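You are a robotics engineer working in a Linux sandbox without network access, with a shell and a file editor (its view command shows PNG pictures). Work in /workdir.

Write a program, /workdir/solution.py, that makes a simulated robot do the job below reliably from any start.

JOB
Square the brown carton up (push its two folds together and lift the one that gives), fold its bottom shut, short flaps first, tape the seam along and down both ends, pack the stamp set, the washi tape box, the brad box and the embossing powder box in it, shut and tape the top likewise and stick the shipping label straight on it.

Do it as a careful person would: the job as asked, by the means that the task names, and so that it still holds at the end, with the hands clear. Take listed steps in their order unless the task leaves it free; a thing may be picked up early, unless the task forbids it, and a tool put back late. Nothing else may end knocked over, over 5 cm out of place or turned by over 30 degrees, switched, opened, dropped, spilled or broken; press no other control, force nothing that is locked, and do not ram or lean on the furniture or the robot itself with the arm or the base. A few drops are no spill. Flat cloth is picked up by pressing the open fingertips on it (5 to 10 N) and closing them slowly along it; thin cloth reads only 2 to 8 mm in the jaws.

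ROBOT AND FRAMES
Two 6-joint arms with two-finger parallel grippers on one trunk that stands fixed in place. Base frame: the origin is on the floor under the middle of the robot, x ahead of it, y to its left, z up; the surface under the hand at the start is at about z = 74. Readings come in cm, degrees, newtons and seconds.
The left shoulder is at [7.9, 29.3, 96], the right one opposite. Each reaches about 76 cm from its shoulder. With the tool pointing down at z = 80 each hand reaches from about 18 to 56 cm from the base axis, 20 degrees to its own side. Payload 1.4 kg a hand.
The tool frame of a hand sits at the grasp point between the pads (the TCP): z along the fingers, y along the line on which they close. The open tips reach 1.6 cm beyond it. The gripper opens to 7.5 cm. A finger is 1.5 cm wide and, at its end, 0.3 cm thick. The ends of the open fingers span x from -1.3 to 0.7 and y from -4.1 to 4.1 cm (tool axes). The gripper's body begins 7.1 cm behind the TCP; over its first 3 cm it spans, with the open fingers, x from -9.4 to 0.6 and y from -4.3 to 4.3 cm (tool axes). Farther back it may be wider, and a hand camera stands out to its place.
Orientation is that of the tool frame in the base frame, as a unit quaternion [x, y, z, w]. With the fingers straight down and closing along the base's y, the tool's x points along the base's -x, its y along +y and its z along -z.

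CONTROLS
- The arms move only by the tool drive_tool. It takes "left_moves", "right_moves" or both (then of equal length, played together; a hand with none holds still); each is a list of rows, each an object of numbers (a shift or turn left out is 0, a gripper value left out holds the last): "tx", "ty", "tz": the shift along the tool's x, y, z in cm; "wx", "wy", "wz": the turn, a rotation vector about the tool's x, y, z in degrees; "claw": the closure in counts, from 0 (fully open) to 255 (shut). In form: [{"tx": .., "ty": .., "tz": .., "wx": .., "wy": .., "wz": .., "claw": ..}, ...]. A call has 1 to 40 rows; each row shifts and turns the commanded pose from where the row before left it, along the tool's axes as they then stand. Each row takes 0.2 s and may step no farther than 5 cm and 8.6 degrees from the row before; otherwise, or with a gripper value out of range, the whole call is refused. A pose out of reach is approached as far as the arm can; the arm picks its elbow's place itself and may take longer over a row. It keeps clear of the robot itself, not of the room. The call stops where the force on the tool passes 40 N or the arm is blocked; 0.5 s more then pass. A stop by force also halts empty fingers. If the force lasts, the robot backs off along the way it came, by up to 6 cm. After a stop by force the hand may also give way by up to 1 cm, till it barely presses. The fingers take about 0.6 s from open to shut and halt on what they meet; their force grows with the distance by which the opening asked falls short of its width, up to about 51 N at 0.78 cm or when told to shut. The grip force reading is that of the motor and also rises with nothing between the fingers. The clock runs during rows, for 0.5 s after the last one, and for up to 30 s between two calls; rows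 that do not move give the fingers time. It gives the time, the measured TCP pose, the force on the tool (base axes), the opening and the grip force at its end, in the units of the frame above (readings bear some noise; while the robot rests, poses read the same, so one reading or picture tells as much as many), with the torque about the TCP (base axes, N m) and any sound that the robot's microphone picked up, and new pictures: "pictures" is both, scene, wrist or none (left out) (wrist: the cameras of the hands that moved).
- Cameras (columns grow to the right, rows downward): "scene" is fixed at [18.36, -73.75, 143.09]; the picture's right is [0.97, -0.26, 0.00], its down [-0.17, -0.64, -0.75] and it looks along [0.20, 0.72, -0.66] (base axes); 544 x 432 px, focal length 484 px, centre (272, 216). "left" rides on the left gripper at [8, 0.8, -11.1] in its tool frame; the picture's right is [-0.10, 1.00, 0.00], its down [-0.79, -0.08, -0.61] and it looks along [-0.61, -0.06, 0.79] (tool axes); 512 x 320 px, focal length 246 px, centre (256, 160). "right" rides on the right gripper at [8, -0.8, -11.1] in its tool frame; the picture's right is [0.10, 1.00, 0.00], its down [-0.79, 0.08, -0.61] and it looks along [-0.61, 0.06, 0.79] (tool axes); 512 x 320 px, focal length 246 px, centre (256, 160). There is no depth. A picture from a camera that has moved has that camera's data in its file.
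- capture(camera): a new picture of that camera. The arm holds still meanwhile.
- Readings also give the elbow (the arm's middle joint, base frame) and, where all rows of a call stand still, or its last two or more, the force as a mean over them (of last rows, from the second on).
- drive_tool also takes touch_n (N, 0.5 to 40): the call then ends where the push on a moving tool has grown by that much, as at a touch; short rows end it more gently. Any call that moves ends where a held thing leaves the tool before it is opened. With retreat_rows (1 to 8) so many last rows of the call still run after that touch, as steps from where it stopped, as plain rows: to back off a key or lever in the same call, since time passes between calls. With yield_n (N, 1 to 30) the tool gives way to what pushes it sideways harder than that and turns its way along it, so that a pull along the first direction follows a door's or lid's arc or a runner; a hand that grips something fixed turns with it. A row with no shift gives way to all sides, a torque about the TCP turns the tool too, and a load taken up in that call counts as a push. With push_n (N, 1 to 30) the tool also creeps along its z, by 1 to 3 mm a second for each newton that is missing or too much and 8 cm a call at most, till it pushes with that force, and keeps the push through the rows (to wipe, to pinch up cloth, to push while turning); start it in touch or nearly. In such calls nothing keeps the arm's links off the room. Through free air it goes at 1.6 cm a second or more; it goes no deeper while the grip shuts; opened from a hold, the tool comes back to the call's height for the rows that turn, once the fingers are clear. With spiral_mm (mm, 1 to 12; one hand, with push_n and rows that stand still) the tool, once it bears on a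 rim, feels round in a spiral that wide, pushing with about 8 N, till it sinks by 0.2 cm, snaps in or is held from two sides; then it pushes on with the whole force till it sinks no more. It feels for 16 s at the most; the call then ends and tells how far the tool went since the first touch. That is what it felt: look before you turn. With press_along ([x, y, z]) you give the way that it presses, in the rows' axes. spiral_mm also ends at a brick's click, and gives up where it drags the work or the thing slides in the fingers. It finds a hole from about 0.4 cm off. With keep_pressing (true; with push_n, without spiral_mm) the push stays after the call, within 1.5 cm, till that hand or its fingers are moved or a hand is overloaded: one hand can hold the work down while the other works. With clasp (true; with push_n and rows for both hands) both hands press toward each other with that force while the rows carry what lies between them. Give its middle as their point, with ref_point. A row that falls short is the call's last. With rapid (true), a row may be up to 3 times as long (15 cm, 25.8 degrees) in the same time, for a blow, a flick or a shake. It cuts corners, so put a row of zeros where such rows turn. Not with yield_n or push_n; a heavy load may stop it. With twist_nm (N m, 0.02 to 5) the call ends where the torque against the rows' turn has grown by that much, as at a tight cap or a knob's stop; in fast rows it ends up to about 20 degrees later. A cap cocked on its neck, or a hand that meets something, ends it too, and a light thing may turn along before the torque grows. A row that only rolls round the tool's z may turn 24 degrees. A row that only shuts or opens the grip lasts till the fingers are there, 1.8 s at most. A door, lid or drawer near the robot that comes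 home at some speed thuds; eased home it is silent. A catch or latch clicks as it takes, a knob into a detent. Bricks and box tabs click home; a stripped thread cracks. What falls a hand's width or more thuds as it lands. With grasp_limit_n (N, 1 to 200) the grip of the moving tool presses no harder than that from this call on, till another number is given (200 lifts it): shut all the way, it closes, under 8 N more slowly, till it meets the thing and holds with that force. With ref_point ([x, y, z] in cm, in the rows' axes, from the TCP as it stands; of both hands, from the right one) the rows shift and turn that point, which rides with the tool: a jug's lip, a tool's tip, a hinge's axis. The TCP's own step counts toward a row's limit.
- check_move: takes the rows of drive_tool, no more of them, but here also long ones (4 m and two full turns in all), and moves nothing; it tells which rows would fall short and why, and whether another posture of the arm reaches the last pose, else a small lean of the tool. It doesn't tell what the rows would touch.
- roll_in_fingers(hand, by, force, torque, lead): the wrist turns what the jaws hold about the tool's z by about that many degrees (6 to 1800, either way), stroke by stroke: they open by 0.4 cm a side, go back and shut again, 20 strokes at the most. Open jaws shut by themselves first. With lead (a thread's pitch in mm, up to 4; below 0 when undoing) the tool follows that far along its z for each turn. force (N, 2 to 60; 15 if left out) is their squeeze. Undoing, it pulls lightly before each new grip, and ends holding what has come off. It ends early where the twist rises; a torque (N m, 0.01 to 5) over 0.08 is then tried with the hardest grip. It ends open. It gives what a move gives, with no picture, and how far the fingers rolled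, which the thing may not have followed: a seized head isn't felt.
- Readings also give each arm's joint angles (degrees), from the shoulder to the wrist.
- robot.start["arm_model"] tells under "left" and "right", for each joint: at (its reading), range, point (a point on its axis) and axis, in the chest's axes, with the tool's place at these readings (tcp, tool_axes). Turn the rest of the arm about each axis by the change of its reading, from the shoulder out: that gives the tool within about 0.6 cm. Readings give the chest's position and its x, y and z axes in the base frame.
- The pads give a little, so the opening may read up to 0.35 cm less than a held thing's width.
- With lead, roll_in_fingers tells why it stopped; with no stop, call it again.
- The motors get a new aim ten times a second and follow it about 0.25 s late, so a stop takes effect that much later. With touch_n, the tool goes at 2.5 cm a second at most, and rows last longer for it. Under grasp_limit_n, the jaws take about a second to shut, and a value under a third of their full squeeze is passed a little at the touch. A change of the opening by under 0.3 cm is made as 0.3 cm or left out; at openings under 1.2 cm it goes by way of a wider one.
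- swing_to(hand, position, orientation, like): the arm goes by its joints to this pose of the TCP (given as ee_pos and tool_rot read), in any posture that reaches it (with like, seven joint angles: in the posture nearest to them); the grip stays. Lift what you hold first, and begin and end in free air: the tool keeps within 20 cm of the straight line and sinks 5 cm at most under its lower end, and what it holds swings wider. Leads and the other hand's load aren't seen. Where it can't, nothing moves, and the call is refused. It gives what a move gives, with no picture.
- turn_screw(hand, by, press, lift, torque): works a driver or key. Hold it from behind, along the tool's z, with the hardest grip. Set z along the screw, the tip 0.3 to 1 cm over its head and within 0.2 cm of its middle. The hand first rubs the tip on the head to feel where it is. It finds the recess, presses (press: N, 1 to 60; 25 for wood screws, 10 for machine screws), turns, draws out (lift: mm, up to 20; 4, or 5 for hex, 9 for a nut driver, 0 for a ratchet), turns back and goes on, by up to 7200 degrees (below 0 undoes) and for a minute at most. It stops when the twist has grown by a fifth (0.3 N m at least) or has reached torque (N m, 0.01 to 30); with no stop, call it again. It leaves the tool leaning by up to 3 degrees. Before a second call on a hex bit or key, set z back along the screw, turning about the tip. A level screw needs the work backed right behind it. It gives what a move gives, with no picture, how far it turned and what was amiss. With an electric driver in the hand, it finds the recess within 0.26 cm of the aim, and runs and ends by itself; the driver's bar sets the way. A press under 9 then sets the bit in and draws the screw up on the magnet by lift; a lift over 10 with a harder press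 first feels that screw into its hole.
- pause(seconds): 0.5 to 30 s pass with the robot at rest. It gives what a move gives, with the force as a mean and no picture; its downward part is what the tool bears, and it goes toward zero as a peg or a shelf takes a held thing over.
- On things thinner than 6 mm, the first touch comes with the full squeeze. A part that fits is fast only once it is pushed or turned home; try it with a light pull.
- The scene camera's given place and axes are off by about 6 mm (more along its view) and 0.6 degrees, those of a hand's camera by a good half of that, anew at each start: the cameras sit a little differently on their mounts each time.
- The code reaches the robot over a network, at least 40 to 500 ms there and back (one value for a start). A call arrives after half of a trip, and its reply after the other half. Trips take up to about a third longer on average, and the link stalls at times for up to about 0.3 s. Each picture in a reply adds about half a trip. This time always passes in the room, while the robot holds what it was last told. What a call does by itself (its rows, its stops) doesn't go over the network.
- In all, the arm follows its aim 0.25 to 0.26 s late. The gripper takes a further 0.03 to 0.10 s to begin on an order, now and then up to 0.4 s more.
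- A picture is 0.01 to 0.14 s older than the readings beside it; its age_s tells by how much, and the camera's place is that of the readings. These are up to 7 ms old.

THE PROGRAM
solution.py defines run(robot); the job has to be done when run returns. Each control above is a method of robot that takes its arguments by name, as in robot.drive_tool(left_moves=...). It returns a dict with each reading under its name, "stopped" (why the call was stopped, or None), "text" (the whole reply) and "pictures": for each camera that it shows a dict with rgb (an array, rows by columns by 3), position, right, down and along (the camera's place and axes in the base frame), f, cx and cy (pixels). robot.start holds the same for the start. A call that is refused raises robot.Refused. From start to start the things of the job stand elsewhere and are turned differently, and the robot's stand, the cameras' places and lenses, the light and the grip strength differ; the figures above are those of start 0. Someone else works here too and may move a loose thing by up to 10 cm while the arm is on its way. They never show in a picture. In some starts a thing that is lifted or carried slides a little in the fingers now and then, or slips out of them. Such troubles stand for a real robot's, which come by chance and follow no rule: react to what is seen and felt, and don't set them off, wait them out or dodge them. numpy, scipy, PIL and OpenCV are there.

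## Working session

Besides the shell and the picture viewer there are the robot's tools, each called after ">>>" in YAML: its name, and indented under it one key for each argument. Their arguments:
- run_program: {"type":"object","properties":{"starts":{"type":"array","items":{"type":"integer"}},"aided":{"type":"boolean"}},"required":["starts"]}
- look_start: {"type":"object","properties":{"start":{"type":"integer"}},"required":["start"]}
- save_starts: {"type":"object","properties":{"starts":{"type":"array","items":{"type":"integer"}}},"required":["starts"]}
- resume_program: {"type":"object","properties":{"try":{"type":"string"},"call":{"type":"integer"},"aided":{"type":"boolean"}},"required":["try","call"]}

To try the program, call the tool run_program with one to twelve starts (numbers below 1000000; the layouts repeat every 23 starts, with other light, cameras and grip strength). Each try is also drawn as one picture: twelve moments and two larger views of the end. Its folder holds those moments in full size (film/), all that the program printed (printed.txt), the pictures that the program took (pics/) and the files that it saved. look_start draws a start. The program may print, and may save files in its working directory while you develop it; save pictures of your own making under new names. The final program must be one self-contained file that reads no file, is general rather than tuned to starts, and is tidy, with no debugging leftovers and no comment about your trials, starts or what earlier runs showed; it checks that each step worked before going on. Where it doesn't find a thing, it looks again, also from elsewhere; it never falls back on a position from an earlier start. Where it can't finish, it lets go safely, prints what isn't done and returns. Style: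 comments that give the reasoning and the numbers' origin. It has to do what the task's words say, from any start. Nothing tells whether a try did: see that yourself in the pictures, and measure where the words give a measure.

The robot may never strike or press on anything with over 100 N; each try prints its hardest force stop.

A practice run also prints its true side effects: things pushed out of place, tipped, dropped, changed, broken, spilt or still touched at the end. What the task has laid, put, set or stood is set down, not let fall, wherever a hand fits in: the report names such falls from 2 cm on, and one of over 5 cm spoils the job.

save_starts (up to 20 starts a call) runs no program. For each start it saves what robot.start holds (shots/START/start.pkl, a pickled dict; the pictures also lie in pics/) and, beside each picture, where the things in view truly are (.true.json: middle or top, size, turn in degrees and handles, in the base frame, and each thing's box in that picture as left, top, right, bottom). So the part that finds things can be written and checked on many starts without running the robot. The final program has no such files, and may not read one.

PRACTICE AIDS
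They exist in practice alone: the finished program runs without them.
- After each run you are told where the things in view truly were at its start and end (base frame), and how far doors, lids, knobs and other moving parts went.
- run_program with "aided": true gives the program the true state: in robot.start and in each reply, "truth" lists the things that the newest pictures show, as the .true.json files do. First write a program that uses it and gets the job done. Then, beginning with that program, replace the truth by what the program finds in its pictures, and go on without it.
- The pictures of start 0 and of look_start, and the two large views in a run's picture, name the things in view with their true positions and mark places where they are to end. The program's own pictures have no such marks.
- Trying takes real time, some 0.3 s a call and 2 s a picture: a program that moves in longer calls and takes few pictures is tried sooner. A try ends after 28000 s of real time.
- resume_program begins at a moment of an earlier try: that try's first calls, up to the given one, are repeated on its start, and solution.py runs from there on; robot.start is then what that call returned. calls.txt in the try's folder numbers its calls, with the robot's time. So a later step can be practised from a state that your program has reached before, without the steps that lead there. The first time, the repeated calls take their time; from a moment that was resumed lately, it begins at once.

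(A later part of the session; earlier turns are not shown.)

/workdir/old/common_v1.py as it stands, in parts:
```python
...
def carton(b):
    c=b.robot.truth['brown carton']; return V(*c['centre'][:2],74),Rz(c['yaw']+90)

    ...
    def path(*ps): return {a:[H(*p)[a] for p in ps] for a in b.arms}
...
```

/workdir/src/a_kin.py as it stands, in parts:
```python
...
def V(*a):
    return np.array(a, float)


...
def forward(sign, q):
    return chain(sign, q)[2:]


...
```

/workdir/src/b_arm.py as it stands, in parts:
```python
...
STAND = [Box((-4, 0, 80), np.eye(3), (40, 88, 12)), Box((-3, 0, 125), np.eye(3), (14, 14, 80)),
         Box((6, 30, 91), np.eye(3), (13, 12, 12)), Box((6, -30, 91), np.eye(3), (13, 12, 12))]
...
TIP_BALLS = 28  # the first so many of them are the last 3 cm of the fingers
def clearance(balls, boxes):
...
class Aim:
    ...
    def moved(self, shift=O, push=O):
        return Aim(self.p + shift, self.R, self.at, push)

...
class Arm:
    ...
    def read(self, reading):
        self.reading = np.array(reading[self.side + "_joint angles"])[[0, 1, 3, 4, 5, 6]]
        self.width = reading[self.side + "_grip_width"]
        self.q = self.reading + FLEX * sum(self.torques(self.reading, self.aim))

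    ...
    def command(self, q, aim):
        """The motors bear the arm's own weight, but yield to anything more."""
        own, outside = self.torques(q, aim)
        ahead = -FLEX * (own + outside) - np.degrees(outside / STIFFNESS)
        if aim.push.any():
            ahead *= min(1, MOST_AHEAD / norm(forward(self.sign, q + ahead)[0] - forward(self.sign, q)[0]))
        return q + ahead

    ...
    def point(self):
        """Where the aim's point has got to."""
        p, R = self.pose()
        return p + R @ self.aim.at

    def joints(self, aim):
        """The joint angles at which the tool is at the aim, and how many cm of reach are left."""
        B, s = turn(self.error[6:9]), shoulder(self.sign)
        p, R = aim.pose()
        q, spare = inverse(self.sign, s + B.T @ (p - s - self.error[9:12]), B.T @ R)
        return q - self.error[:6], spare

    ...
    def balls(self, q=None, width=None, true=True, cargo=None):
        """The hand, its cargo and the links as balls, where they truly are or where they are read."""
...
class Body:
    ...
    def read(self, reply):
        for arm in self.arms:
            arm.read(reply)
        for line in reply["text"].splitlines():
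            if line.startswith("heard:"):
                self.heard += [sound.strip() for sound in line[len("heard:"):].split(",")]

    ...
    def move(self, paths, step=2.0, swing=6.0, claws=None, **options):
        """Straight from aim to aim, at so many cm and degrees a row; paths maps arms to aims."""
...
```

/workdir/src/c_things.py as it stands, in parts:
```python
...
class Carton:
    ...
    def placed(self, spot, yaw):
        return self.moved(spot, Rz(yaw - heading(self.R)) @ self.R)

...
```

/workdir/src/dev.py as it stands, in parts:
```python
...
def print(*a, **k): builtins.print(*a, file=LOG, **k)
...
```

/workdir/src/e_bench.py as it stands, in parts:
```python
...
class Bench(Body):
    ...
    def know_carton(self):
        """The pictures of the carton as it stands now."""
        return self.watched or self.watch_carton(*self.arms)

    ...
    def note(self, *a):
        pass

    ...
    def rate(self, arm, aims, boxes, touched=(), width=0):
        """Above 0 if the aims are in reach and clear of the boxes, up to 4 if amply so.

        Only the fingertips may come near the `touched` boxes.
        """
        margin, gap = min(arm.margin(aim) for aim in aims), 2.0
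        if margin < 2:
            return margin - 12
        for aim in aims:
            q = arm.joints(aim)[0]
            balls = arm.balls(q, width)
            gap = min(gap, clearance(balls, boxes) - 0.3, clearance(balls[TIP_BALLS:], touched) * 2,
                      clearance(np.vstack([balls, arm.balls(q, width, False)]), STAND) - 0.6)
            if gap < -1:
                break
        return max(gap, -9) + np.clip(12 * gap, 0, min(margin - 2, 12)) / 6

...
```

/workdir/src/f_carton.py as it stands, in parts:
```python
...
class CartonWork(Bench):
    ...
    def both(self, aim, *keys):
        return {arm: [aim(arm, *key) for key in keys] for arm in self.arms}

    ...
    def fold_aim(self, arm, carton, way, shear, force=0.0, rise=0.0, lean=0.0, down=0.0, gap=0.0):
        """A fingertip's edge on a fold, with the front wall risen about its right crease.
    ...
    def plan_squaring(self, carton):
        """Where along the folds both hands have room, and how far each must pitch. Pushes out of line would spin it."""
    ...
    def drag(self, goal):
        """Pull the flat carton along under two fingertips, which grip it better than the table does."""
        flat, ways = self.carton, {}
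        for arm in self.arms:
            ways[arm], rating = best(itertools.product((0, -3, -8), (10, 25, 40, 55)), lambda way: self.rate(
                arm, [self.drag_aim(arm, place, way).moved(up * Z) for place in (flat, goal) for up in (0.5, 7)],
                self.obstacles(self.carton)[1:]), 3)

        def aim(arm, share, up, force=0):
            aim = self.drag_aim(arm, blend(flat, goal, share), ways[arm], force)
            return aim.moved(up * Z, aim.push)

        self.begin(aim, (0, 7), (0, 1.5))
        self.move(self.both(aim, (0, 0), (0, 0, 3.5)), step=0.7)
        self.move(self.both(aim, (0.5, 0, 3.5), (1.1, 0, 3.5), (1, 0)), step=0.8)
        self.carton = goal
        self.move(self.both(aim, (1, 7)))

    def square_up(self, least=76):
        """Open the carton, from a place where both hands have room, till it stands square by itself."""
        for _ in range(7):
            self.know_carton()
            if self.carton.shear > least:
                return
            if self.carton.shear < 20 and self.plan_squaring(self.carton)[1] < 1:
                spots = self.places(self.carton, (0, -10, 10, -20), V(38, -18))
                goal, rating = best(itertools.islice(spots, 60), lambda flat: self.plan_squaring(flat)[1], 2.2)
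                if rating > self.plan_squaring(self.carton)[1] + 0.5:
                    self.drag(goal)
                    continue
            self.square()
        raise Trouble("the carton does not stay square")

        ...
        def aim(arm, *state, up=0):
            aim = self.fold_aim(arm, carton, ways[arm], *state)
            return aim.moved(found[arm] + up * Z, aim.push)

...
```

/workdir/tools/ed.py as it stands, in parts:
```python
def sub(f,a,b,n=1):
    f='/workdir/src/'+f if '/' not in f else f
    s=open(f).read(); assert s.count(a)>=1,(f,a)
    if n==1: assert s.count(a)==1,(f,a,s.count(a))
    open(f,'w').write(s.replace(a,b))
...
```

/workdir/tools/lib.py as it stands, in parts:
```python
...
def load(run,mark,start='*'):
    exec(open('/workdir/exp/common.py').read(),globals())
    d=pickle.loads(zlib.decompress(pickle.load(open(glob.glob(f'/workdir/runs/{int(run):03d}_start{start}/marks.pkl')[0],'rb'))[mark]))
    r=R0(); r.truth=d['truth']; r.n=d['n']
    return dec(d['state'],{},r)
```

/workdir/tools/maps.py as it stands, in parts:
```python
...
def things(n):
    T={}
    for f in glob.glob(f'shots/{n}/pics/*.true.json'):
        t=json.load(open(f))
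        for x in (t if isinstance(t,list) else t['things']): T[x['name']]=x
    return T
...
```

View /workdir/v/a.png

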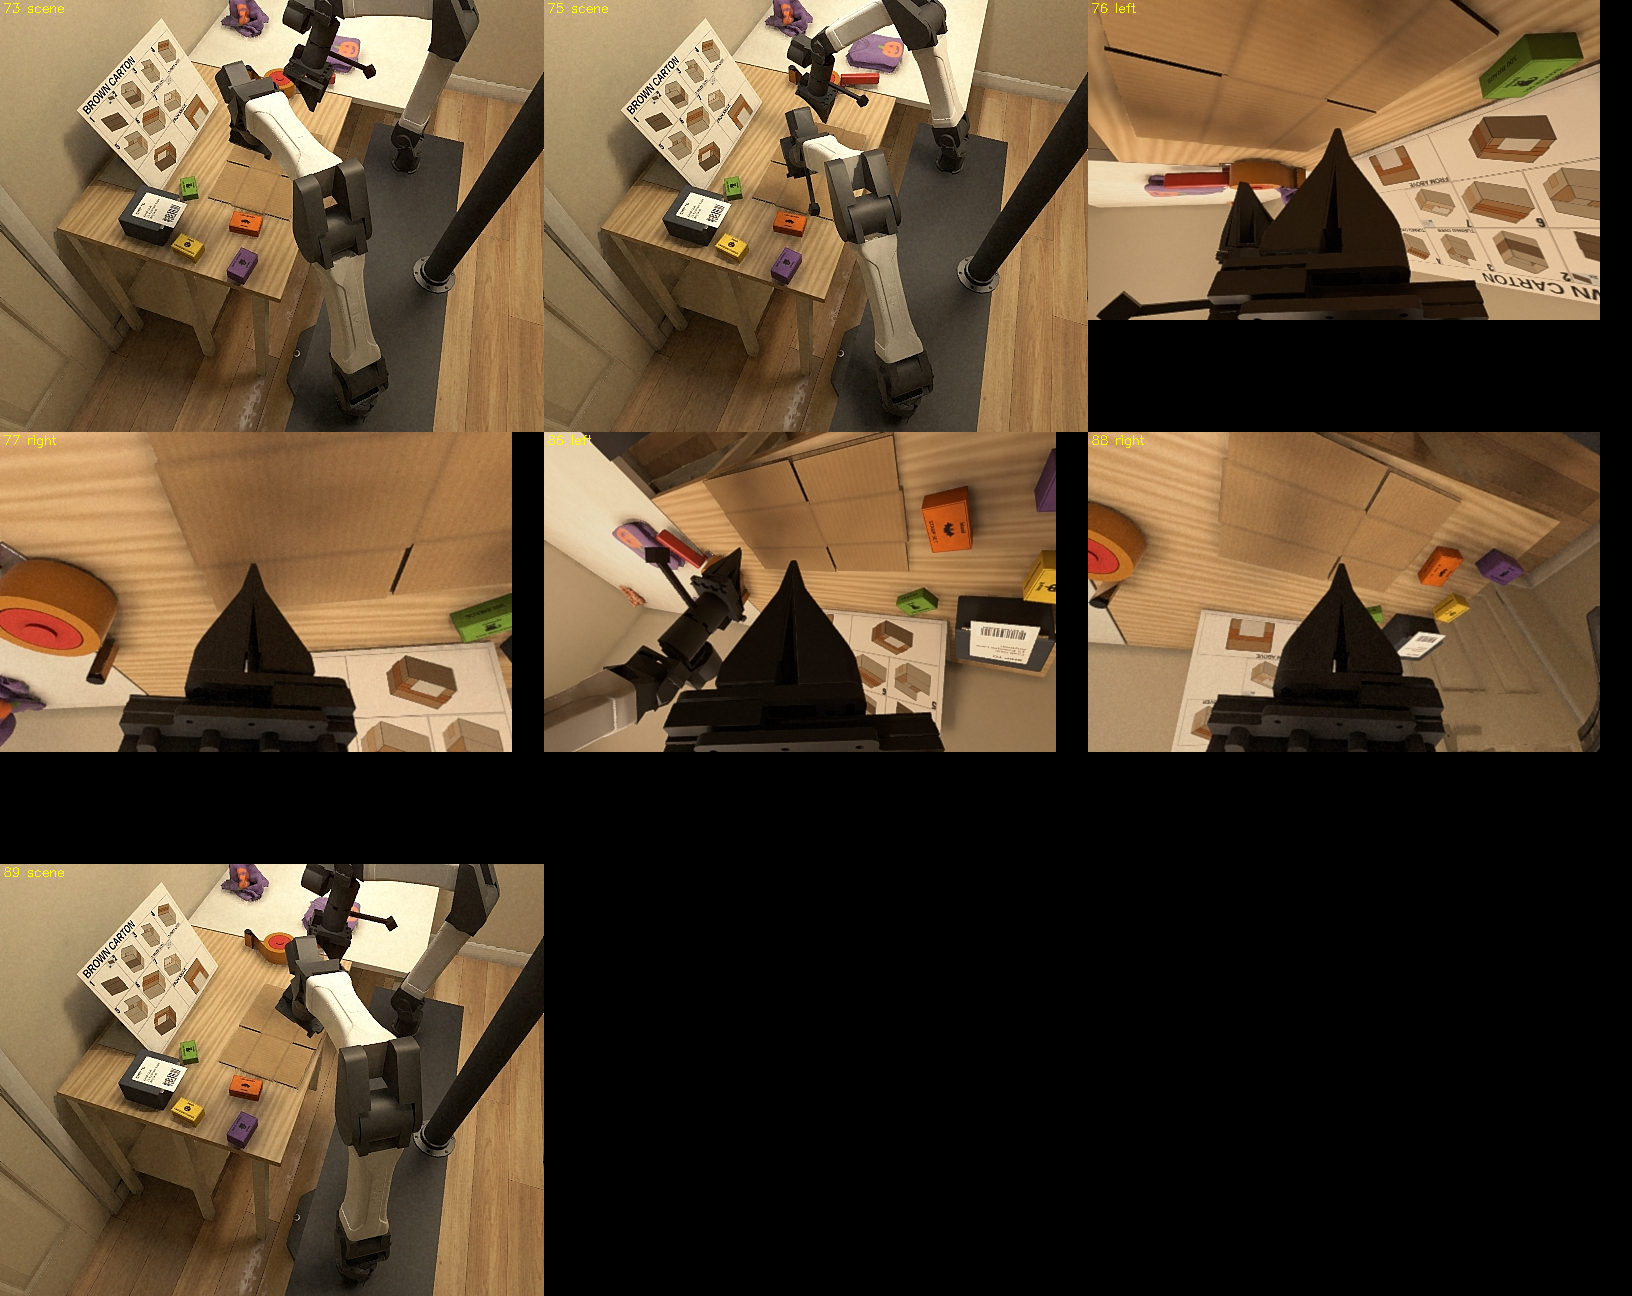

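```bash
cd /workdir && cat tools/lib.py tools/ed.py; cat > /tmp/t1.py <<'E'
import sys; sys.path.insert(0,'/workdir/tools')
from lib import *
b=load(99,'staged',3)
c=b.carton.placed((32.5,-16.6),2.8)
b.things['brad box'].p=b.things['brad box'].p+V(5,3,0)
ways,r=b.plan_squaring(c); print(ways.values(),r)
for arm in b.arms:
  for f in (0,7,10,13,16,22):
    a=b.fold_aim(arm,c,ways[arm],2,f,0,0,7); q=arm.joints(a)[0]; k=arm.command(q,a)
    B=arm.balls(k,ways[arm][2],False)
    print(arm.side,f,k.round(),forward(arm.sign,k)[0].round(1),[round(clearance(B,[s]),1) for s in STAND], B[np.argmin([clearance(x[None],STAND) for x in B])].round(1))
E
python /tmp/t1.py
```

```text
import glob,pickle,os,json
_s=''.join(open(f).read() for f in sorted(glob.glob('/workdir/src/[a-z]_*.py')))+open('/workdir/src/dev.py').read()
exec(compile(_s.replace("LOG = open('log.txt', 'w', buffering=1)",'LOG=None'),'sol','exec'))
CAL13 = dict(left=[-0.01, -0.3, 1.18, 4.31, -0.23, -1.44, 0.42, -1.06, 0.0, 2.13, -0.26, -0.65, 0.01, 0.31, -0.09, -0.12, 0.24, -0.33],
 right=[-0.67, 1.7, 0.36, -6.15, -0.88, 1.88, -0.19, -2.0, -0.01, -3.01, -0.25, -0.1, 0.25, -0.13, -0.06, -0.1, 0.18, 0.11])
def arms(cal=None,n=13):
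    st=pickle.load(open(f'/workdir/shots/{n}/start.pkl','rb')); A=[Arm(s,st) for s in SIDES]
    if cal:
        for a in A: a.error=V(*cal[a.side])
    return A
class Cam:
    def __init__(s): s.error=np.zeros(6)
def logviews(run,A,cam=None,start='*'):
    cam=cam or Cam()
    for e in pickle.load(open(glob.glob(f'/workdir/runs/{int(run):03d}_start{start}/log.pkl')[0],'rb')):
        for a in A: a.read(e['last'])
        for k,p in e['pictures'].items():
            v=View(dict(p,rgb=cv2.imdecode(p['rgb'],1)),dict(left=A[0],right=A[1],scene=cam)[k],A); v.n,v.cam,v.truth=e['n'],k,{t['name']:t for t in e['truth'] or []}
            yield v
def draw(v,pieces=(),things=(),s=1.0,text=''):
    im=v.rgb[...,::-1].copy(); im[v.hidden>0]=im[v.hidden>0]//2+np.array([60,0,0],'u1')
    im=cv2.resize(im,None,fx=s,fy=s,interpolation=cv2.INTER_CUBIC if s>1 else cv2.INTER_AREA)
    P=lambda p: np.round(((v.project(p)+.5)*s-.5)*16).astype(int)
    for e in pieces: a,b=P(np.array([e[0]*.8+e[1]*.2,e[0]*.2+e[1]*.8])); cv2.line(im,tuple(a.tolist()),tuple(b.tolist()),(255,255,0),1,cv2.LINE_AA,4)
    for t in things:
        for c,pts in t.parts:
            if t.p is not None and v.depth(t.p)>5: cv2.polylines(im,[cv2.convexHull(P(t.p+pts@t.R.T).astype('i4'))],True,(255,255,0),1,cv2.LINE_AA,4)
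    cv2.putText(im,text,(3,12),0,.42,(0,255,255),1); return im
def sheet(ims,cols=3,out='/workdir/v/a.png'):
    h=max(i.shape[0] for i in ims); w=max(i.shape[1] for i in ims); M=np.zeros(((len(ims)+cols-1)//cols*h,cols*w,3),'u1')
    for k,i in enumerate(ims): r,c=divmod(k,cols); M[r*h:r*h+i.shape[0],c*w:c*w+i.shape[1]]=i
    cv2.imwrite(out,M)
def truecarton(T):
    """carton pose from truth (z = end of bottom flaps)"""
    c=lambda n:V(*T['brown carton '+n]['centre'])
    l,r=c('left wall'),c('right wall'); y=unit(l-r); z=V(*T['brown carton right wall']['axis']); z=unit(z)
    p=(l+r)/2
    if (c('left bottom flap')-p)@z<0: z=-z
    if y[1]<0: y=-y
    y=unit(y-(y@z)*z); return p,np.column_stack([np.cross(y,z),y,z])
class R0: pass
TN={'label':'shipping label','tape gun':'red tape gun'}
def bench(run,start):
    r=R0(); r.start=pickle.load(open(f'/workdir/shots/{int(start)%23}/start.pkl','rb')); b=Bench(r)
    vs=list(logviews(run,b.arms,b.scene,start)); T={}
    for v in vs: T.update(v.truth)
    return b,vs,T
def truthplace(t,T):
    u=T[TN.get(t.name,t.name)]; return V(*u['centre'][:2],u['yaw']+90*(t.name=='label'))
def gauge(b,T):
    P=np.array([t.place()[:2] for t in b.things.values()]); Q=np.array([truthplace(t,T)[:2] for t in b.things.values()])
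    p,q=P-P.mean(0),Q-Q.mean(0); a=np.degrees(np.arctan2((p[:,0]*q[:,1]-p[:,1]*q[:,0]).sum(),(p*q).sum()))
    return (lambda x:Rz(a)@(x-V(*P.mean(0),0))+V(*Q.mean(0),0)),a
def load(run,mark,start='*'):
    exec(open('/workdir/exp/common.py').read(),globals())
    d=pickle.loads(zlib.decompress(pickle.load(open(glob.glob(f'/workdir/runs/{int(run):03d}_start{start}/marks.pkl')[0],'rb'))[mark]))
    r=R0(); r.truth=d['truth']; r.n=d['n']
    return dec(d['state'],{},r)
def sub(f,a,b,n=1):
    f='/workdir/src/'+f if '/' not in f else f
    s=open(f).read(); assert s.count(a)>=1,(f,a)
    if n==1: assert s.count(a)==1,(f,a,s.count(a))
    open(f,'w').write(s.replace(a,b))
def between(f,a,b,new):
    f='/workdir/src/'+f if '/' not in f else f
    s=open(f).read(); i=s.index(a); j=s.index(b,i) if b else len(s); open(f,'w').write(s[:i]+new+s[j:])
dict_values([(-3, 0, 0.0), (-3, 10, 1.4333333333333333)]) 1.325341406275177
left 0 [ 37.  36. 127.   2.  71.  45.] [27.7  3.3 73.6] [np.float64(0.6), np.float64(12.6), np.float64(5.7), np.float64(29.7)] [18.8  7.3 84.8  2.2]
left 7 [ 38.  35. 125.  -4.  67.  47.] [29.3 -0.3 75.8] [np.float64(1.8), np.float64(13.8), np.float64(5.7), np.float64(28.2)] [20.   5.5 85.6  2.2]
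left 10 [ 38.  35. 125.  -7.  65.  48.] [29.9 -1.8 76.9] [np.float64(2.2), np.float64(13.9), np.float64(5.8), np.float64(27.6)] [20.4  4.7 86.1  2.2]
left 13 [ 39.  34. 124. -10.  63.  48.] [30.4 -3.3 78.1] [np.float64(2.6), np.float64(13.7), np.float64(5.8), np.float64(27.0)] [20.8  4.  86.6  2.2]
left 16 [ 39.  34. 123. -13.  61.  49.] [30.9 -4.7 79.3] [np.float64(3.0), np.float64(13.4), np.float64(5.9), np.float64(26.2)] [21.1  3.3 87.1  2.2]
left 22 [ 40.  34. 122. -17.  58.  50.] [31.3 -6.5 81.4] [np.float64(3.7), np.float64(13.1), np.float64(5.9), np.float64(24.7)] [21.6  2.4 88.   2.2]
right 0 [-26.  29. 132.  18.  67. -28.] [ 30.6 -37.2  74.4] [np.float64(1.5), np.float64(24.2), np.float64(54.6), np.float64(6.5)] [ 19.7 -41.1  83.6   2.2]
right 7 [-25.  29. 133.  23.  60. -26.] [ 28.6 -33.5  75.2] [np.float64(0.1), np.float64(24.2), np.float64(54.5), np.float64(4.3)] [ 18.3 -38.8  84.3   2.2]
right 10 [-25.  30. 134.  25.  58. -25.] [ 27.8 -32.   75.7] [np.float64(-0.5), np.float64(24.2), np.float64(54.4), np.float64(3.3)] [ 17.7 -37.8  84.8   2.2]
right 13 [-24.  30. 134.  28.  55. -24.] [ 27.  -30.6  76.3] [np.float64(-1.0), np.float64(24.2), np.float64(54.4), np.float64(2.6)] [ 17.2 -36.9  85.4   2.2]
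right 16 [-24.  30. 135.  30.  52. -23.] [ 26.3 -29.2  77. ] [np.float64(-1.5), np.float64(24.2), np.float64(53.8), np.float64(2.0)] [ 16.7 -36.   86.    2.2]
right 22 [-23.  30. 135.  33.  48. -22.] [ 25.3 -27.5  78.1] [np.float64(-1.2), np.float64(24.1), np.float64(51.6), np.float64(1.3)] [ 16.  -34.8  87.    2.2]
```

```bash
cd /workdir && python - <<'E'
exec(open('tools/ed.py').read())
sub('e_bench.py','''            balls = arm.balls(q, width)
            gap = min(gap, clearance(balls, boxes) - 0.3, clearance(balls[TIP_BALLS:], touched) * 2,
                      clearance(np.vstack([balls, arm.balls(q, width, False)]), STAND) - 0.6)''','''            balls, guarded = arm.balls(q, width), arm.balls(arm.command(q, aim), width, False)
            gap = min(gap, clearance(balls, boxes) - 0.3, clearance(balls[TIP_BALLS:], touched) * 2,
                      clearance(np.vstack([balls, guarded]), STAND) - 0.6)''')
sub('f_carton.py','''        self.move(self.both(aim, (0.5, 0, 3.5), (1.1, 0, 3.5), (1, 0)), step=0.8)
''','''        self.move(self.both(aim, (0.5, 0, 3.5), (1, 0, 3.5)), step=0.8)
        for _ in range(3):  # the soft arms trail by some cm under the pull
            self.move({arm: arm.aim.moved((aim(arm, 1, 0).p - arm.point()) * (X + Y), arm.aim.push) for arm in self.arms}, step=0.8)
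            self.note("drag", *[aim(arm, 1, 0).p - arm.point() for arm in self.arms])
        self.move(self.both(aim, (1, 0, 3.5), (1, 0)), step=0.8)
''')
sub('f_carton.py','''        for _ in range(7):
            self.know_carton()
            if self.carton.shear > least:
                return
            if self.carton.shear < 20 and self.plan_squaring(self.carton)[1] < 1:
''','''        for attempt in range(7):
            self.know_carton()
            if self.carton.shear > least:
                return
            if self.carton.shear < 20 and self.plan_squaring(self.carton)[1] < (1 if attempt < 2 else -0.5):
''')
E
cat src/g_tape.py
```

```text
# ---------------------------------------------------------------------- taping

# The gun's handle is taken with the camera over the roll: only so can the wrist turn it nose down.
GRIP, HOLD, HANDLE_WIDTH = V(-5.8, -1.7, -0.4), Ry(-20) @ np.diag([1.0, -1.0, -1.0]), 2.1
GUN_WEIGHT, GUN_MIDDLE = 4.5, V(2.5, 0, 0)
GUN_BALLS = np.array([(*p, 2.8) for p in ring(ROLL, 2.3)[::3]] + [(x, -1.8, 0, 1.7) for x in range(-14, -2, 3)]
                     + [(*p, z, 1.3) for p in (ROLLER[:2], (12.5, -2.8), (10.5, -3.5)) for z in (-1.6, 0, 1.6)])
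NOSE_DOWN = frame(-X, -Z)  # the gun's axes in the carton's
# The roller's way: y, z over the rim, the gun's lean, and the push along y and downward. The roller's radius
# is 1.2. On the far wall the gun has to lean by over 50 degrees, or its blade meets the rim and cuts.
WALL, TOP, TAIL, NEAR_LEAN, FAR_LEAN = END + 1.2, CARD + 1.5, 5.6, 20, -55
OWN_TAIL = 3.2  # lower down the roller may be on the other strip's tail, and a snap there means no gap
FIRST_HALF = [(-7, 15), (-3.5, 5)]
SECOND_HALF = [(0, -5), (3, -15), (6, -33), (9.5, FAR_LEAN)]
CUT = [(WALL + 1.5, -5.3, -45), (WALL + 4, -4, -33), (WALL + 3, 5, -22)]
STICK, PRESS = 6, 15  # N: tape takes from about 4 on; the left hand keeps the carton from sliding away under that
BAND = np.linspace(V(10.3, -2, 0.1), V(13.1, -5.9, 0.1), 8)  # the middle of the tape between the roll and the roller
TAPE_WIDTH = 4.8


class TapeWork(CartonWork):
    def __init__(self, robot):
        super().__init__(robot)
        self.gun_home = self.gun_rest = None
        self.hold = HOLD  # the tool's axes in the gun's frame
        self.steer = 0.0  # how far beside the seam the roller is sent, so that it runs on it
        self.strips = 0

    def gun_point(self, point, p, G, push=O):
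        """The aim that brings this point of the held gun to p, with the gun's axes G."""
        return Aim(p, G @ self.hold, (point - GRIP) @ self.hold, push)

    def held_gun(self):
        """Its load and its shape in the tool's axes."""
        return (GUN_WEIGHT, (GUN_MIDDLE - GRIP) @ self.hold), np.c_[(GUN_BALLS[:, :3] - GRIP) @ self.hold, GUN_BALLS[:, 3]]

    def bear_gun(self):
        self.right.load, self.right.cargo = self.held_gun()

    # ------------------------------------------------------- the gun on the table

    def slide_aim(self, place, way):
        back, pitch = way
        p, G = self.gun.on_table(place)
        return Aim(p + G @ V(-back, *GRIP[1:]), G @ Ry(-pitch) @ DOWN, O)

    def plan_slide(self, start, goal):
        def rate(way):
            aims = [self.slide_aim(place, way) for place in (start, goal)]
            return self.rate(self.right, aims + [backed(aim, 10) for aim in aims], self.obstacles(self.gun)[1:], (), 5)

        return best(itertools.product((7.5, 10, 12.5), (0, 15, -10, 30)), rate, 3)

    def slide_gun(self, goal):
        arm, start = self.right, self.gun.place()
        way, rating = self.plan_slide(start, goal)
        if rating < -0.5:
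            raise Trouble("the tape gun is out of reach")
        self.seize(arm, self.gun, lambda place: self.slide_aim(place, way), 5.5, HANDLE_WIDTH)
        self.move({arm: [self.slide_aim(start + share * (goal - start), way) for share in (0.33, 0.67, 1)]}, 1, 3)
        self.settle(arm, within=0.6)
        self.gun.p, self.gun.R = self.gun.on_table(goal)
        self.let_go(arm, 5)
        self.watch(self.gun, arm)

    def lift_aims(self, place, tip):
        """The gun would sag in the jaws if lifted flat, so it is first tipped up on the rim of its roll."""
        p, G = self.gun.on_table(place)
        rim = ROLL + V(0, 4.9, -2.8)
        aims = [self.gun_point(rim, p + G @ rim, G @ Rx(-angle)) for angle in (0, tip)]
        return aims + [aims[1].moved(9 * Z)]

    def plan_lift(self, place):
        def rate(tip):
            aims = self.lift_aims(place, tip)
            rating = self.rate(self.right, aims + [backed(aims[0], 10)], self.obstacles(self.gun)[1:], (), 5)
            return rating * min(1, tip / 60)**2

        return best((70, 60, 45), rate, 2.6)

    def stage_gun(self):
        """Slide it aside, out of the carton's way, and turn it till the wrist can take it."""
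        self.watch(self.gun, self.right)
        start = self.gun.place()
        if self.gun_home is None:
            self.gun_home = start
        roll = self.gun.on_table(self.gun_home)[0] + Rz(self.gun_home[2]) @ ROLL
        boxes, trial = self.obstacles(self.gun)[1:] + STAND, make_things()["tape gun"]

        def rate(place):
            trial.p, trial.R = trial.on_table(place)
            balls = np.c_[trial.p + GUN_BALLS[:, :3] @ trial.R.T, GUN_BALLS[:, 3]]
            rating = min(self.plan_lift(place)[1], 1 + clearance(balls, boxes))
            return min(rating, self.plan_slide(start, place)[1], self.plan_slide(self.gun_home, place)[1]) \
                if rating > 0 else rating

        # The table is only known to reach as far as the handle lay, 6 cm beyond the roll's middle.
        options = sorted(itertools.product(range(0, -17, -4), (-6, -3, 0, 3), range(10, 71, 5)),
                         key=lambda o: -o[0] / 2 + 2 * o[1] + o[2] / 5)
        places = [V(*(roll + V(dx, dy, 0) - Rz(self.gun_home[2] + a) @ ROLL)[:2], self.gun_home[2] + a)
                  for dx, dy, a in options if roll[0] + dx > self.near_edge + 3]
        goal, rating = best(places, rate, 2.6)
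        self.note("stage", start, goal, rating)
        if rating < 0:
            raise Trouble("no place from which to take the tape gun")
        self.slide_gun(goal)

    def restore_gun(self):
        for _ in range(3):
            self.watch(self.gun, self.right)
            off = self.gun.place() - self.gun_home
            if norm(off[:2]) < 2 and abs(wrap(off[2])) < 10:
                return
            self.slide_gun(self.gun.place() - V(*off[:2], wrap(off[2])))
        raise Trouble("the tape gun is not back in its place")

    def take_gun(self):
        arm = self.right
        self.watch(self.gun, arm)
        if self.plan_lift(self.gun.place())[1] < 0.5:
            self.stage_gun()
        tip = self.plan_lift(self.gun.place())[0]
        self.seize(arm, self.gun, lambda place: self.lift_aims(place, tip)[0], 5.5, HANDLE_WIDTH)
        _, tipped, up = self.lift_aims(self.gun.place(), tip)
        self.move({arm: tipped}, swing=4)
        self.bear_gun()
        self.gun_rest, self.gun.p, self.put_back = self.gun.place(), None, self.lay_gun_down
        self.move({arm: up}, step=1.5)

    def lay_gun_down(self):
        arm = self.right
        flat, tipped, up = self.lift_aims(self.gun_rest, self.plan_lift(self.gun_rest)[0])
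        if arm.width > HANDLE_WIDTH / 2:
            self.go({arm: up}, pace=0.7)
            self.move({arm: tipped}, step=1)
            arm.load = None
            self.move({arm: flat}, swing=4)
        self.gun.p, self.gun.R = self.gun.on_table(self.gun_rest)
        self.hold = HOLD
        self.let_go(arm, 5.5)

    # -------------------------------------------------------- the gun in the hand

    def measure_gun(self, views):
        """The gun turns in the jaws at times, and the roller has to keep within 1.4 cm of the seam.

        The band of tape is found in the same pictures as the carton, so the camera's own error cancels.
        """
        p, R = self.right.pose()
        across, angles = np.arange(-3.9, 4, 0.2), np.arange(-25, 25, 0.25)
        inside = np.abs(across) < TAPE_WIDTH / 2
        points = p + np.array([(BAND[:, None] + across[:, None] * Z - GRIP) @ (R @ HOLD.T @ Ry(a)).T for a in angles])
        scores = sum(view.shows("tape", points).mean(1) @ np.where(inside, 1, -1.5) for view in views) / inside.sum()
        if scores.max() < 0.4:
            raise Trouble("cannot see how the tape gun sits in the hand")
        angle = angles[scores > 0.85 * scores.max()].mean()
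        self.hold = Ry(-angle) @ HOLD
        self.bear_gun()
        self.note("gun", angle, scores.max(), len(views))
        if abs(angle) > 12:
            raise Trouble("the tape gun has turned in the jaws")

    def gun_aim(self, carton, y, z, lean, along=0.0, down=0.0):
        G = carton.R
        return self.gun_point(ROLLER, carton.p + G @ V(0, y, HEIGHT / 2 + z), G @ Rx(lean) @ NOSE_DOWN, G @ V(0, along, -down))

    @staticmethod
    def press_aim(carton, way, up=0.0, force=0.0):
        """The left fingertips on the top, at x and y, the hand swung, laid over and rolled so far."""
        x, y, swing, lean, roll = way
        return Aim(carton.p + carton.R @ V(x, y, HEIGHT / 2 + CARD + up),
                   carton.R @ Rz(-swing) @ Rx(-lean) @ Rz(-roll) @ DOWN,
                   V(0.6, 0, 1.6) if roll > 45 else V(-0.3, 0.3, 1.6), -force * Z)

    def plan_taping(self, carton):
        """The left hand first holds both flaps ahead of the gun, then the far one beside the gun's way."""
        shut = carton.folded(0, 90, 90)
        boxes, left, right = self.obstacles(self.carton, self.gun), self.left, self.right
        top = [(y, TOP, lean, 1, STICK) for y, lean in FIRST_HALF[-1:] + SECOND_HALF[1::2]]
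        keys = [(-WALL - 2.5, -TAIL, NEAR_LEAN), (-WALL, -TAIL, NEAR_LEAN, STICK), *top, (WALL, -2, FAR_LEAN, -STICK),
                (WALL, -TAIL, FAR_LEAN, -STICK), *CUT[1:]]
        near, far = ([self.gun_aim(shut, *key) for key in part] for part in (keys[:3], keys[2:]))
        with as_if_holding(right, *self.held_gun()):
            ratings = [self.rate(right, near + far[1:], boxes, (), HANDLE_WIDTH)]
            if ratings[0] < 0:
                return None, ratings[0]

            def rate(way, guns, width, force):
                aims = [self.press_aim(shut, way, *key) for key in ((0,), (0, force), (6.5 if width else 3,))]
                rating = self.rate(left, aims, boxes, shut.boxes(), width)
                widths = {left: width / 2, right: HANDLE_WIDTH}
                return min(rating, *(2 * self.apart({left: aims[1], right: gun}, widths) - 1 for gun in guns)) \
                    if rating > 0 else rating

            ahead = best([(0, 6, 0, lean, 90) for lean in (40, 48, 32, 56)], lambda way: rate(way, near, 7, PRESS), 2.5)
            beside = best([(5.6, y, swing, lean, roll) for y in (6, 8.5) for lean in (77, 68, 55) for roll in (90, 15)
                           for swing in (40, 50, 60, 30, 20)], lambda way: rate(way, far, 0, PRESS), 2)
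        return (ahead[0], beside[0]), min(*ratings, ahead[1], beside[1])

    def roll(self, *keys, step=0.5):
        """Move the roller through these keys; gives the y and z that it has got to."""
        carton, aside = self.carton, (0, 0, 0.7, -0.7)[self.strips % 4]
        aims = [self.gun_aim(carton, *key) for key in keys]
        self.move({self.right: [aim.moved((self.steer + aside) * carton.R[:, 0], aim.push) for aim in aims]}, step=step, swing=3)
        x, y, z = carton.R.T @ (self.right.point() - carton.p) - HEIGHT / 2 * Z
        self.steer = np.clip(self.steer - 0.6 * (x - aside), -1, 1)
        self.note("roll", keys[-1], V(x, y, z))
        return y, z

    def roll_along(self, keys, y, z):
        """Along the top, from the height that the roller has been found at, so that it presses as much as told."""
        for goal, lean in keys:
            if goal > y:
                y, z = self.roll((goal, min(z, TOP + 0.5), lean, 1, STICK))
        return z

    def roll_up(self):
        """Up the near wall. The arm is soft, so the wall is felt for and the roller pressed down only past the rim."""
        wall = self.roll((-WALL, -TAIL, NEAR_LEAN), (-WALL, -TAIL, NEAR_LEAN, 4))[0]
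        if abs(wall + WALL) > 2.5:
            raise Trouble("the roller missed the carton's end")
        for force in STICK + V(0, 2):
            self.roll((wall, -TAIL, NEAR_LEAN, force), (wall, -OWN_TAIL, NEAR_LEAN, force, -1))
            if "rip" in self.heard:
                break
        else:
            raise Trouble("the tape does not take")
        self.heard = []
        self.roll((wall, -1, NEAR_LEAN, force, -1), (wall, -0.5, NEAR_LEAN, 4, -1))
        for height in np.arange(0.2, 4, 0.6):
            y, z = self.roll((wall, height, NEAR_LEAN, 3, -0.5))
            if y > wall + 1.5 and z > 0.8:
                return self.roll_along(FIRST_HALF, *self.roll((y, TOP, NEAR_LEAN, 0, STICK)))
        raise Trouble("the roller does not get over the rim")

    def roll_down(self, top):
        """Over the far rim till the roller drops, and only well below it hard against the wall, or it would jump back up."""
        top = self.roll_along(SECOND_HALF, -END, top)
        for ahead in np.arange(10, 15, 0.7):
            wall, z = self.roll((ahead, top, FAR_LEAN, 0.5, 3), step=0.3)
            if z < top - 0.9:
                break
        else:
            raise Trouble("the roller does not find the far rim")
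        for down in np.arange(2.5, 7, 0.6):
            wall, z = self.roll((wall, top - down, FAR_LEAN, -1.5, 0.5), step=0.3)
            if z < top - 2.6:
                break
        else:
            raise Trouble("the roller does not get down the far end")
        before = len(self.heard)
        self.roll((wall, z, FAR_LEAN, -STICK, 1), (wall, -OWN_TAIL, FAR_LEAN, -STICK, 1), step=0.3)
        whole = "snap" not in self.heard and "rip" in self.heard[before:] and self.heard.count("rip") >= 8
        self.note("heard", self.heard)
        self.roll((wall, -TAIL, FAR_LEAN, -STICK, 1), step=0.3)
        return whole

    def lay_strip(self):
        """Up the near end, along the seam, down the far end. Tape rips as it comes off the roll, and snaps at a gap."""
        left, right = self.arms
        waiting = [self.gun_aim(self.carton, -WALL - gap, z, NEAR_LEAN) for z in (1, -2, -5) for gap in (6, 4.5)]
        self.go({right: best(waiting, lambda aim: self.rate(right, [aim], self.obstacles(), (), HANDLE_WIDTH), 2.5)[0]}, pace=0.7)
        points = np.vstack([self.carton.corners()[::3], np.tile(right.point(), (12, 1))])
        views = sum((self.peer(left, points, 30, 46, unit(self.carton.R @ V(0, -slant, -1)), 0.2) for slant in (0.2, 0.7)), [])
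        self.measure_gun(self.watch_carton(left, views=views))
        carton = self.carton
        ways, rating = self.plan_taping(carton)
        if rating < -0.5:
            raise Trouble("no room for the tape gun")
        ahead, beside = ways

        def press(way, *keys):
            self.move({left: [self.press_aim(carton, way, *key) for key in keys]}, step=0.8)
            self.note("press", carton.R.T @ (left.point() - left.aim.p))

        self.go({left: self.press_aim(carton, ahead, 8)}, {left: 7})
        self.check_carton()
        self.watched, self.doubts = [], [carton.folded(0, 54, 54), carton.folded(0, 90, 90)]
        press(ahead, (6.5,), (3, 3), (0, 9), (0, PRESS))
        if left.point()[2] > left.aim.p[2] + 1.8:
            raise Trouble("the long flaps do not lie down")
        self.grip({left: 3.5})
        carton.flaps[0, ::2], self.heard, self.steer = 90, [], 0
        self.move({right: [self.gun_aim(carton, -WALL - gap, -TAIL, NEAR_LEAN) for gap in (4, 2.5)]})
        self.settle(right)
        top = self.roll_up()
        press(ahead, (0,), (4,))
        self.go({left: self.press_aim(carton, beside, 3)}, {left: 0})
        press(beside, (0,), (0, PRESS))
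        whole = self.roll_down(top)
        self.roll(*CUT)
        press(beside, (0,), (3,))
        self.park(left)
        if not whole:
            raise Trouble("the tape did not stick all the way")

    def bare_spots(self, views, path, normal):
        """How many points of a line on the carton look like the bare card beside it in every picture that has them."""
        carton, differences = self.carton, []
        for view in views:
            points = carton.p + (path[:, None] + np.outer((-4.2, -3.6, -1.2, -0.6, 0.6, 1.2, 3.6, 4.2), X)) @ carton.R.T
            pixels = view.project(points)
            if unit(view.eye[0] - points.mean((0, 1))) @ carton.R @ normal > 0.2:
                shade = np.log(view.rgb[view.index(pixels)] + 4.0)
                beside = [np.linalg.norm(shade[:, 2:6].mean(1) - side.mean(1), axis=1) for side in (shade[:, :2], shade[:, 6:])]
                differences.append(np.where(view.sees(pixels).all(1), np.min(beside, axis=0), -1))
        self.note("bare", normal, *[str(np.round(10 * d).astype(int)) for d in differences])
        most = np.max(differences + [np.full(len(path), -1)], axis=0)
        return ((0 <= most) & (most < 0.17)).sum()

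    def check_tape(self):
        """Look at the seam and at both ends."""
        carton = self.carton
        ends = {arm: V(0, arm.sign * END, HEIGHT / 2) - np.outer((1, 2, 3, 4), Z) for arm in self.arms}
        views = sum((self.peer(arm, carton.p + ends[arm] @ carton.R.T, 22, 44, unit(carton.R @ V(0, -arm.sign, -1)), 0.3)
                     for arm in self.arms), [])
        views += self.watch_carton(*self.arms)
        bare = self.bare_spots(views, V(0, 0, HEIGHT / 2 + CARD) + np.outer(np.arange(-9, 10), Y), Z)
        if bare + sum(self.bare_spots(views, ends[arm], arm.sign * Y) for arm in self.arms) > 1:
            raise Trouble("there is a gap in the tape")

    def tape(self):
        self.bring(lambda carton: self.plan_taping(carton)[1], (35, 28, 42, 20), V(43, -18))
        self.take_gun()
        try:
            self.lay_strip()
            self.lay_gun_down()
            self.check_tape()
        except Trouble:
            self.strips += 1
            raise
        self.strips = 0
```

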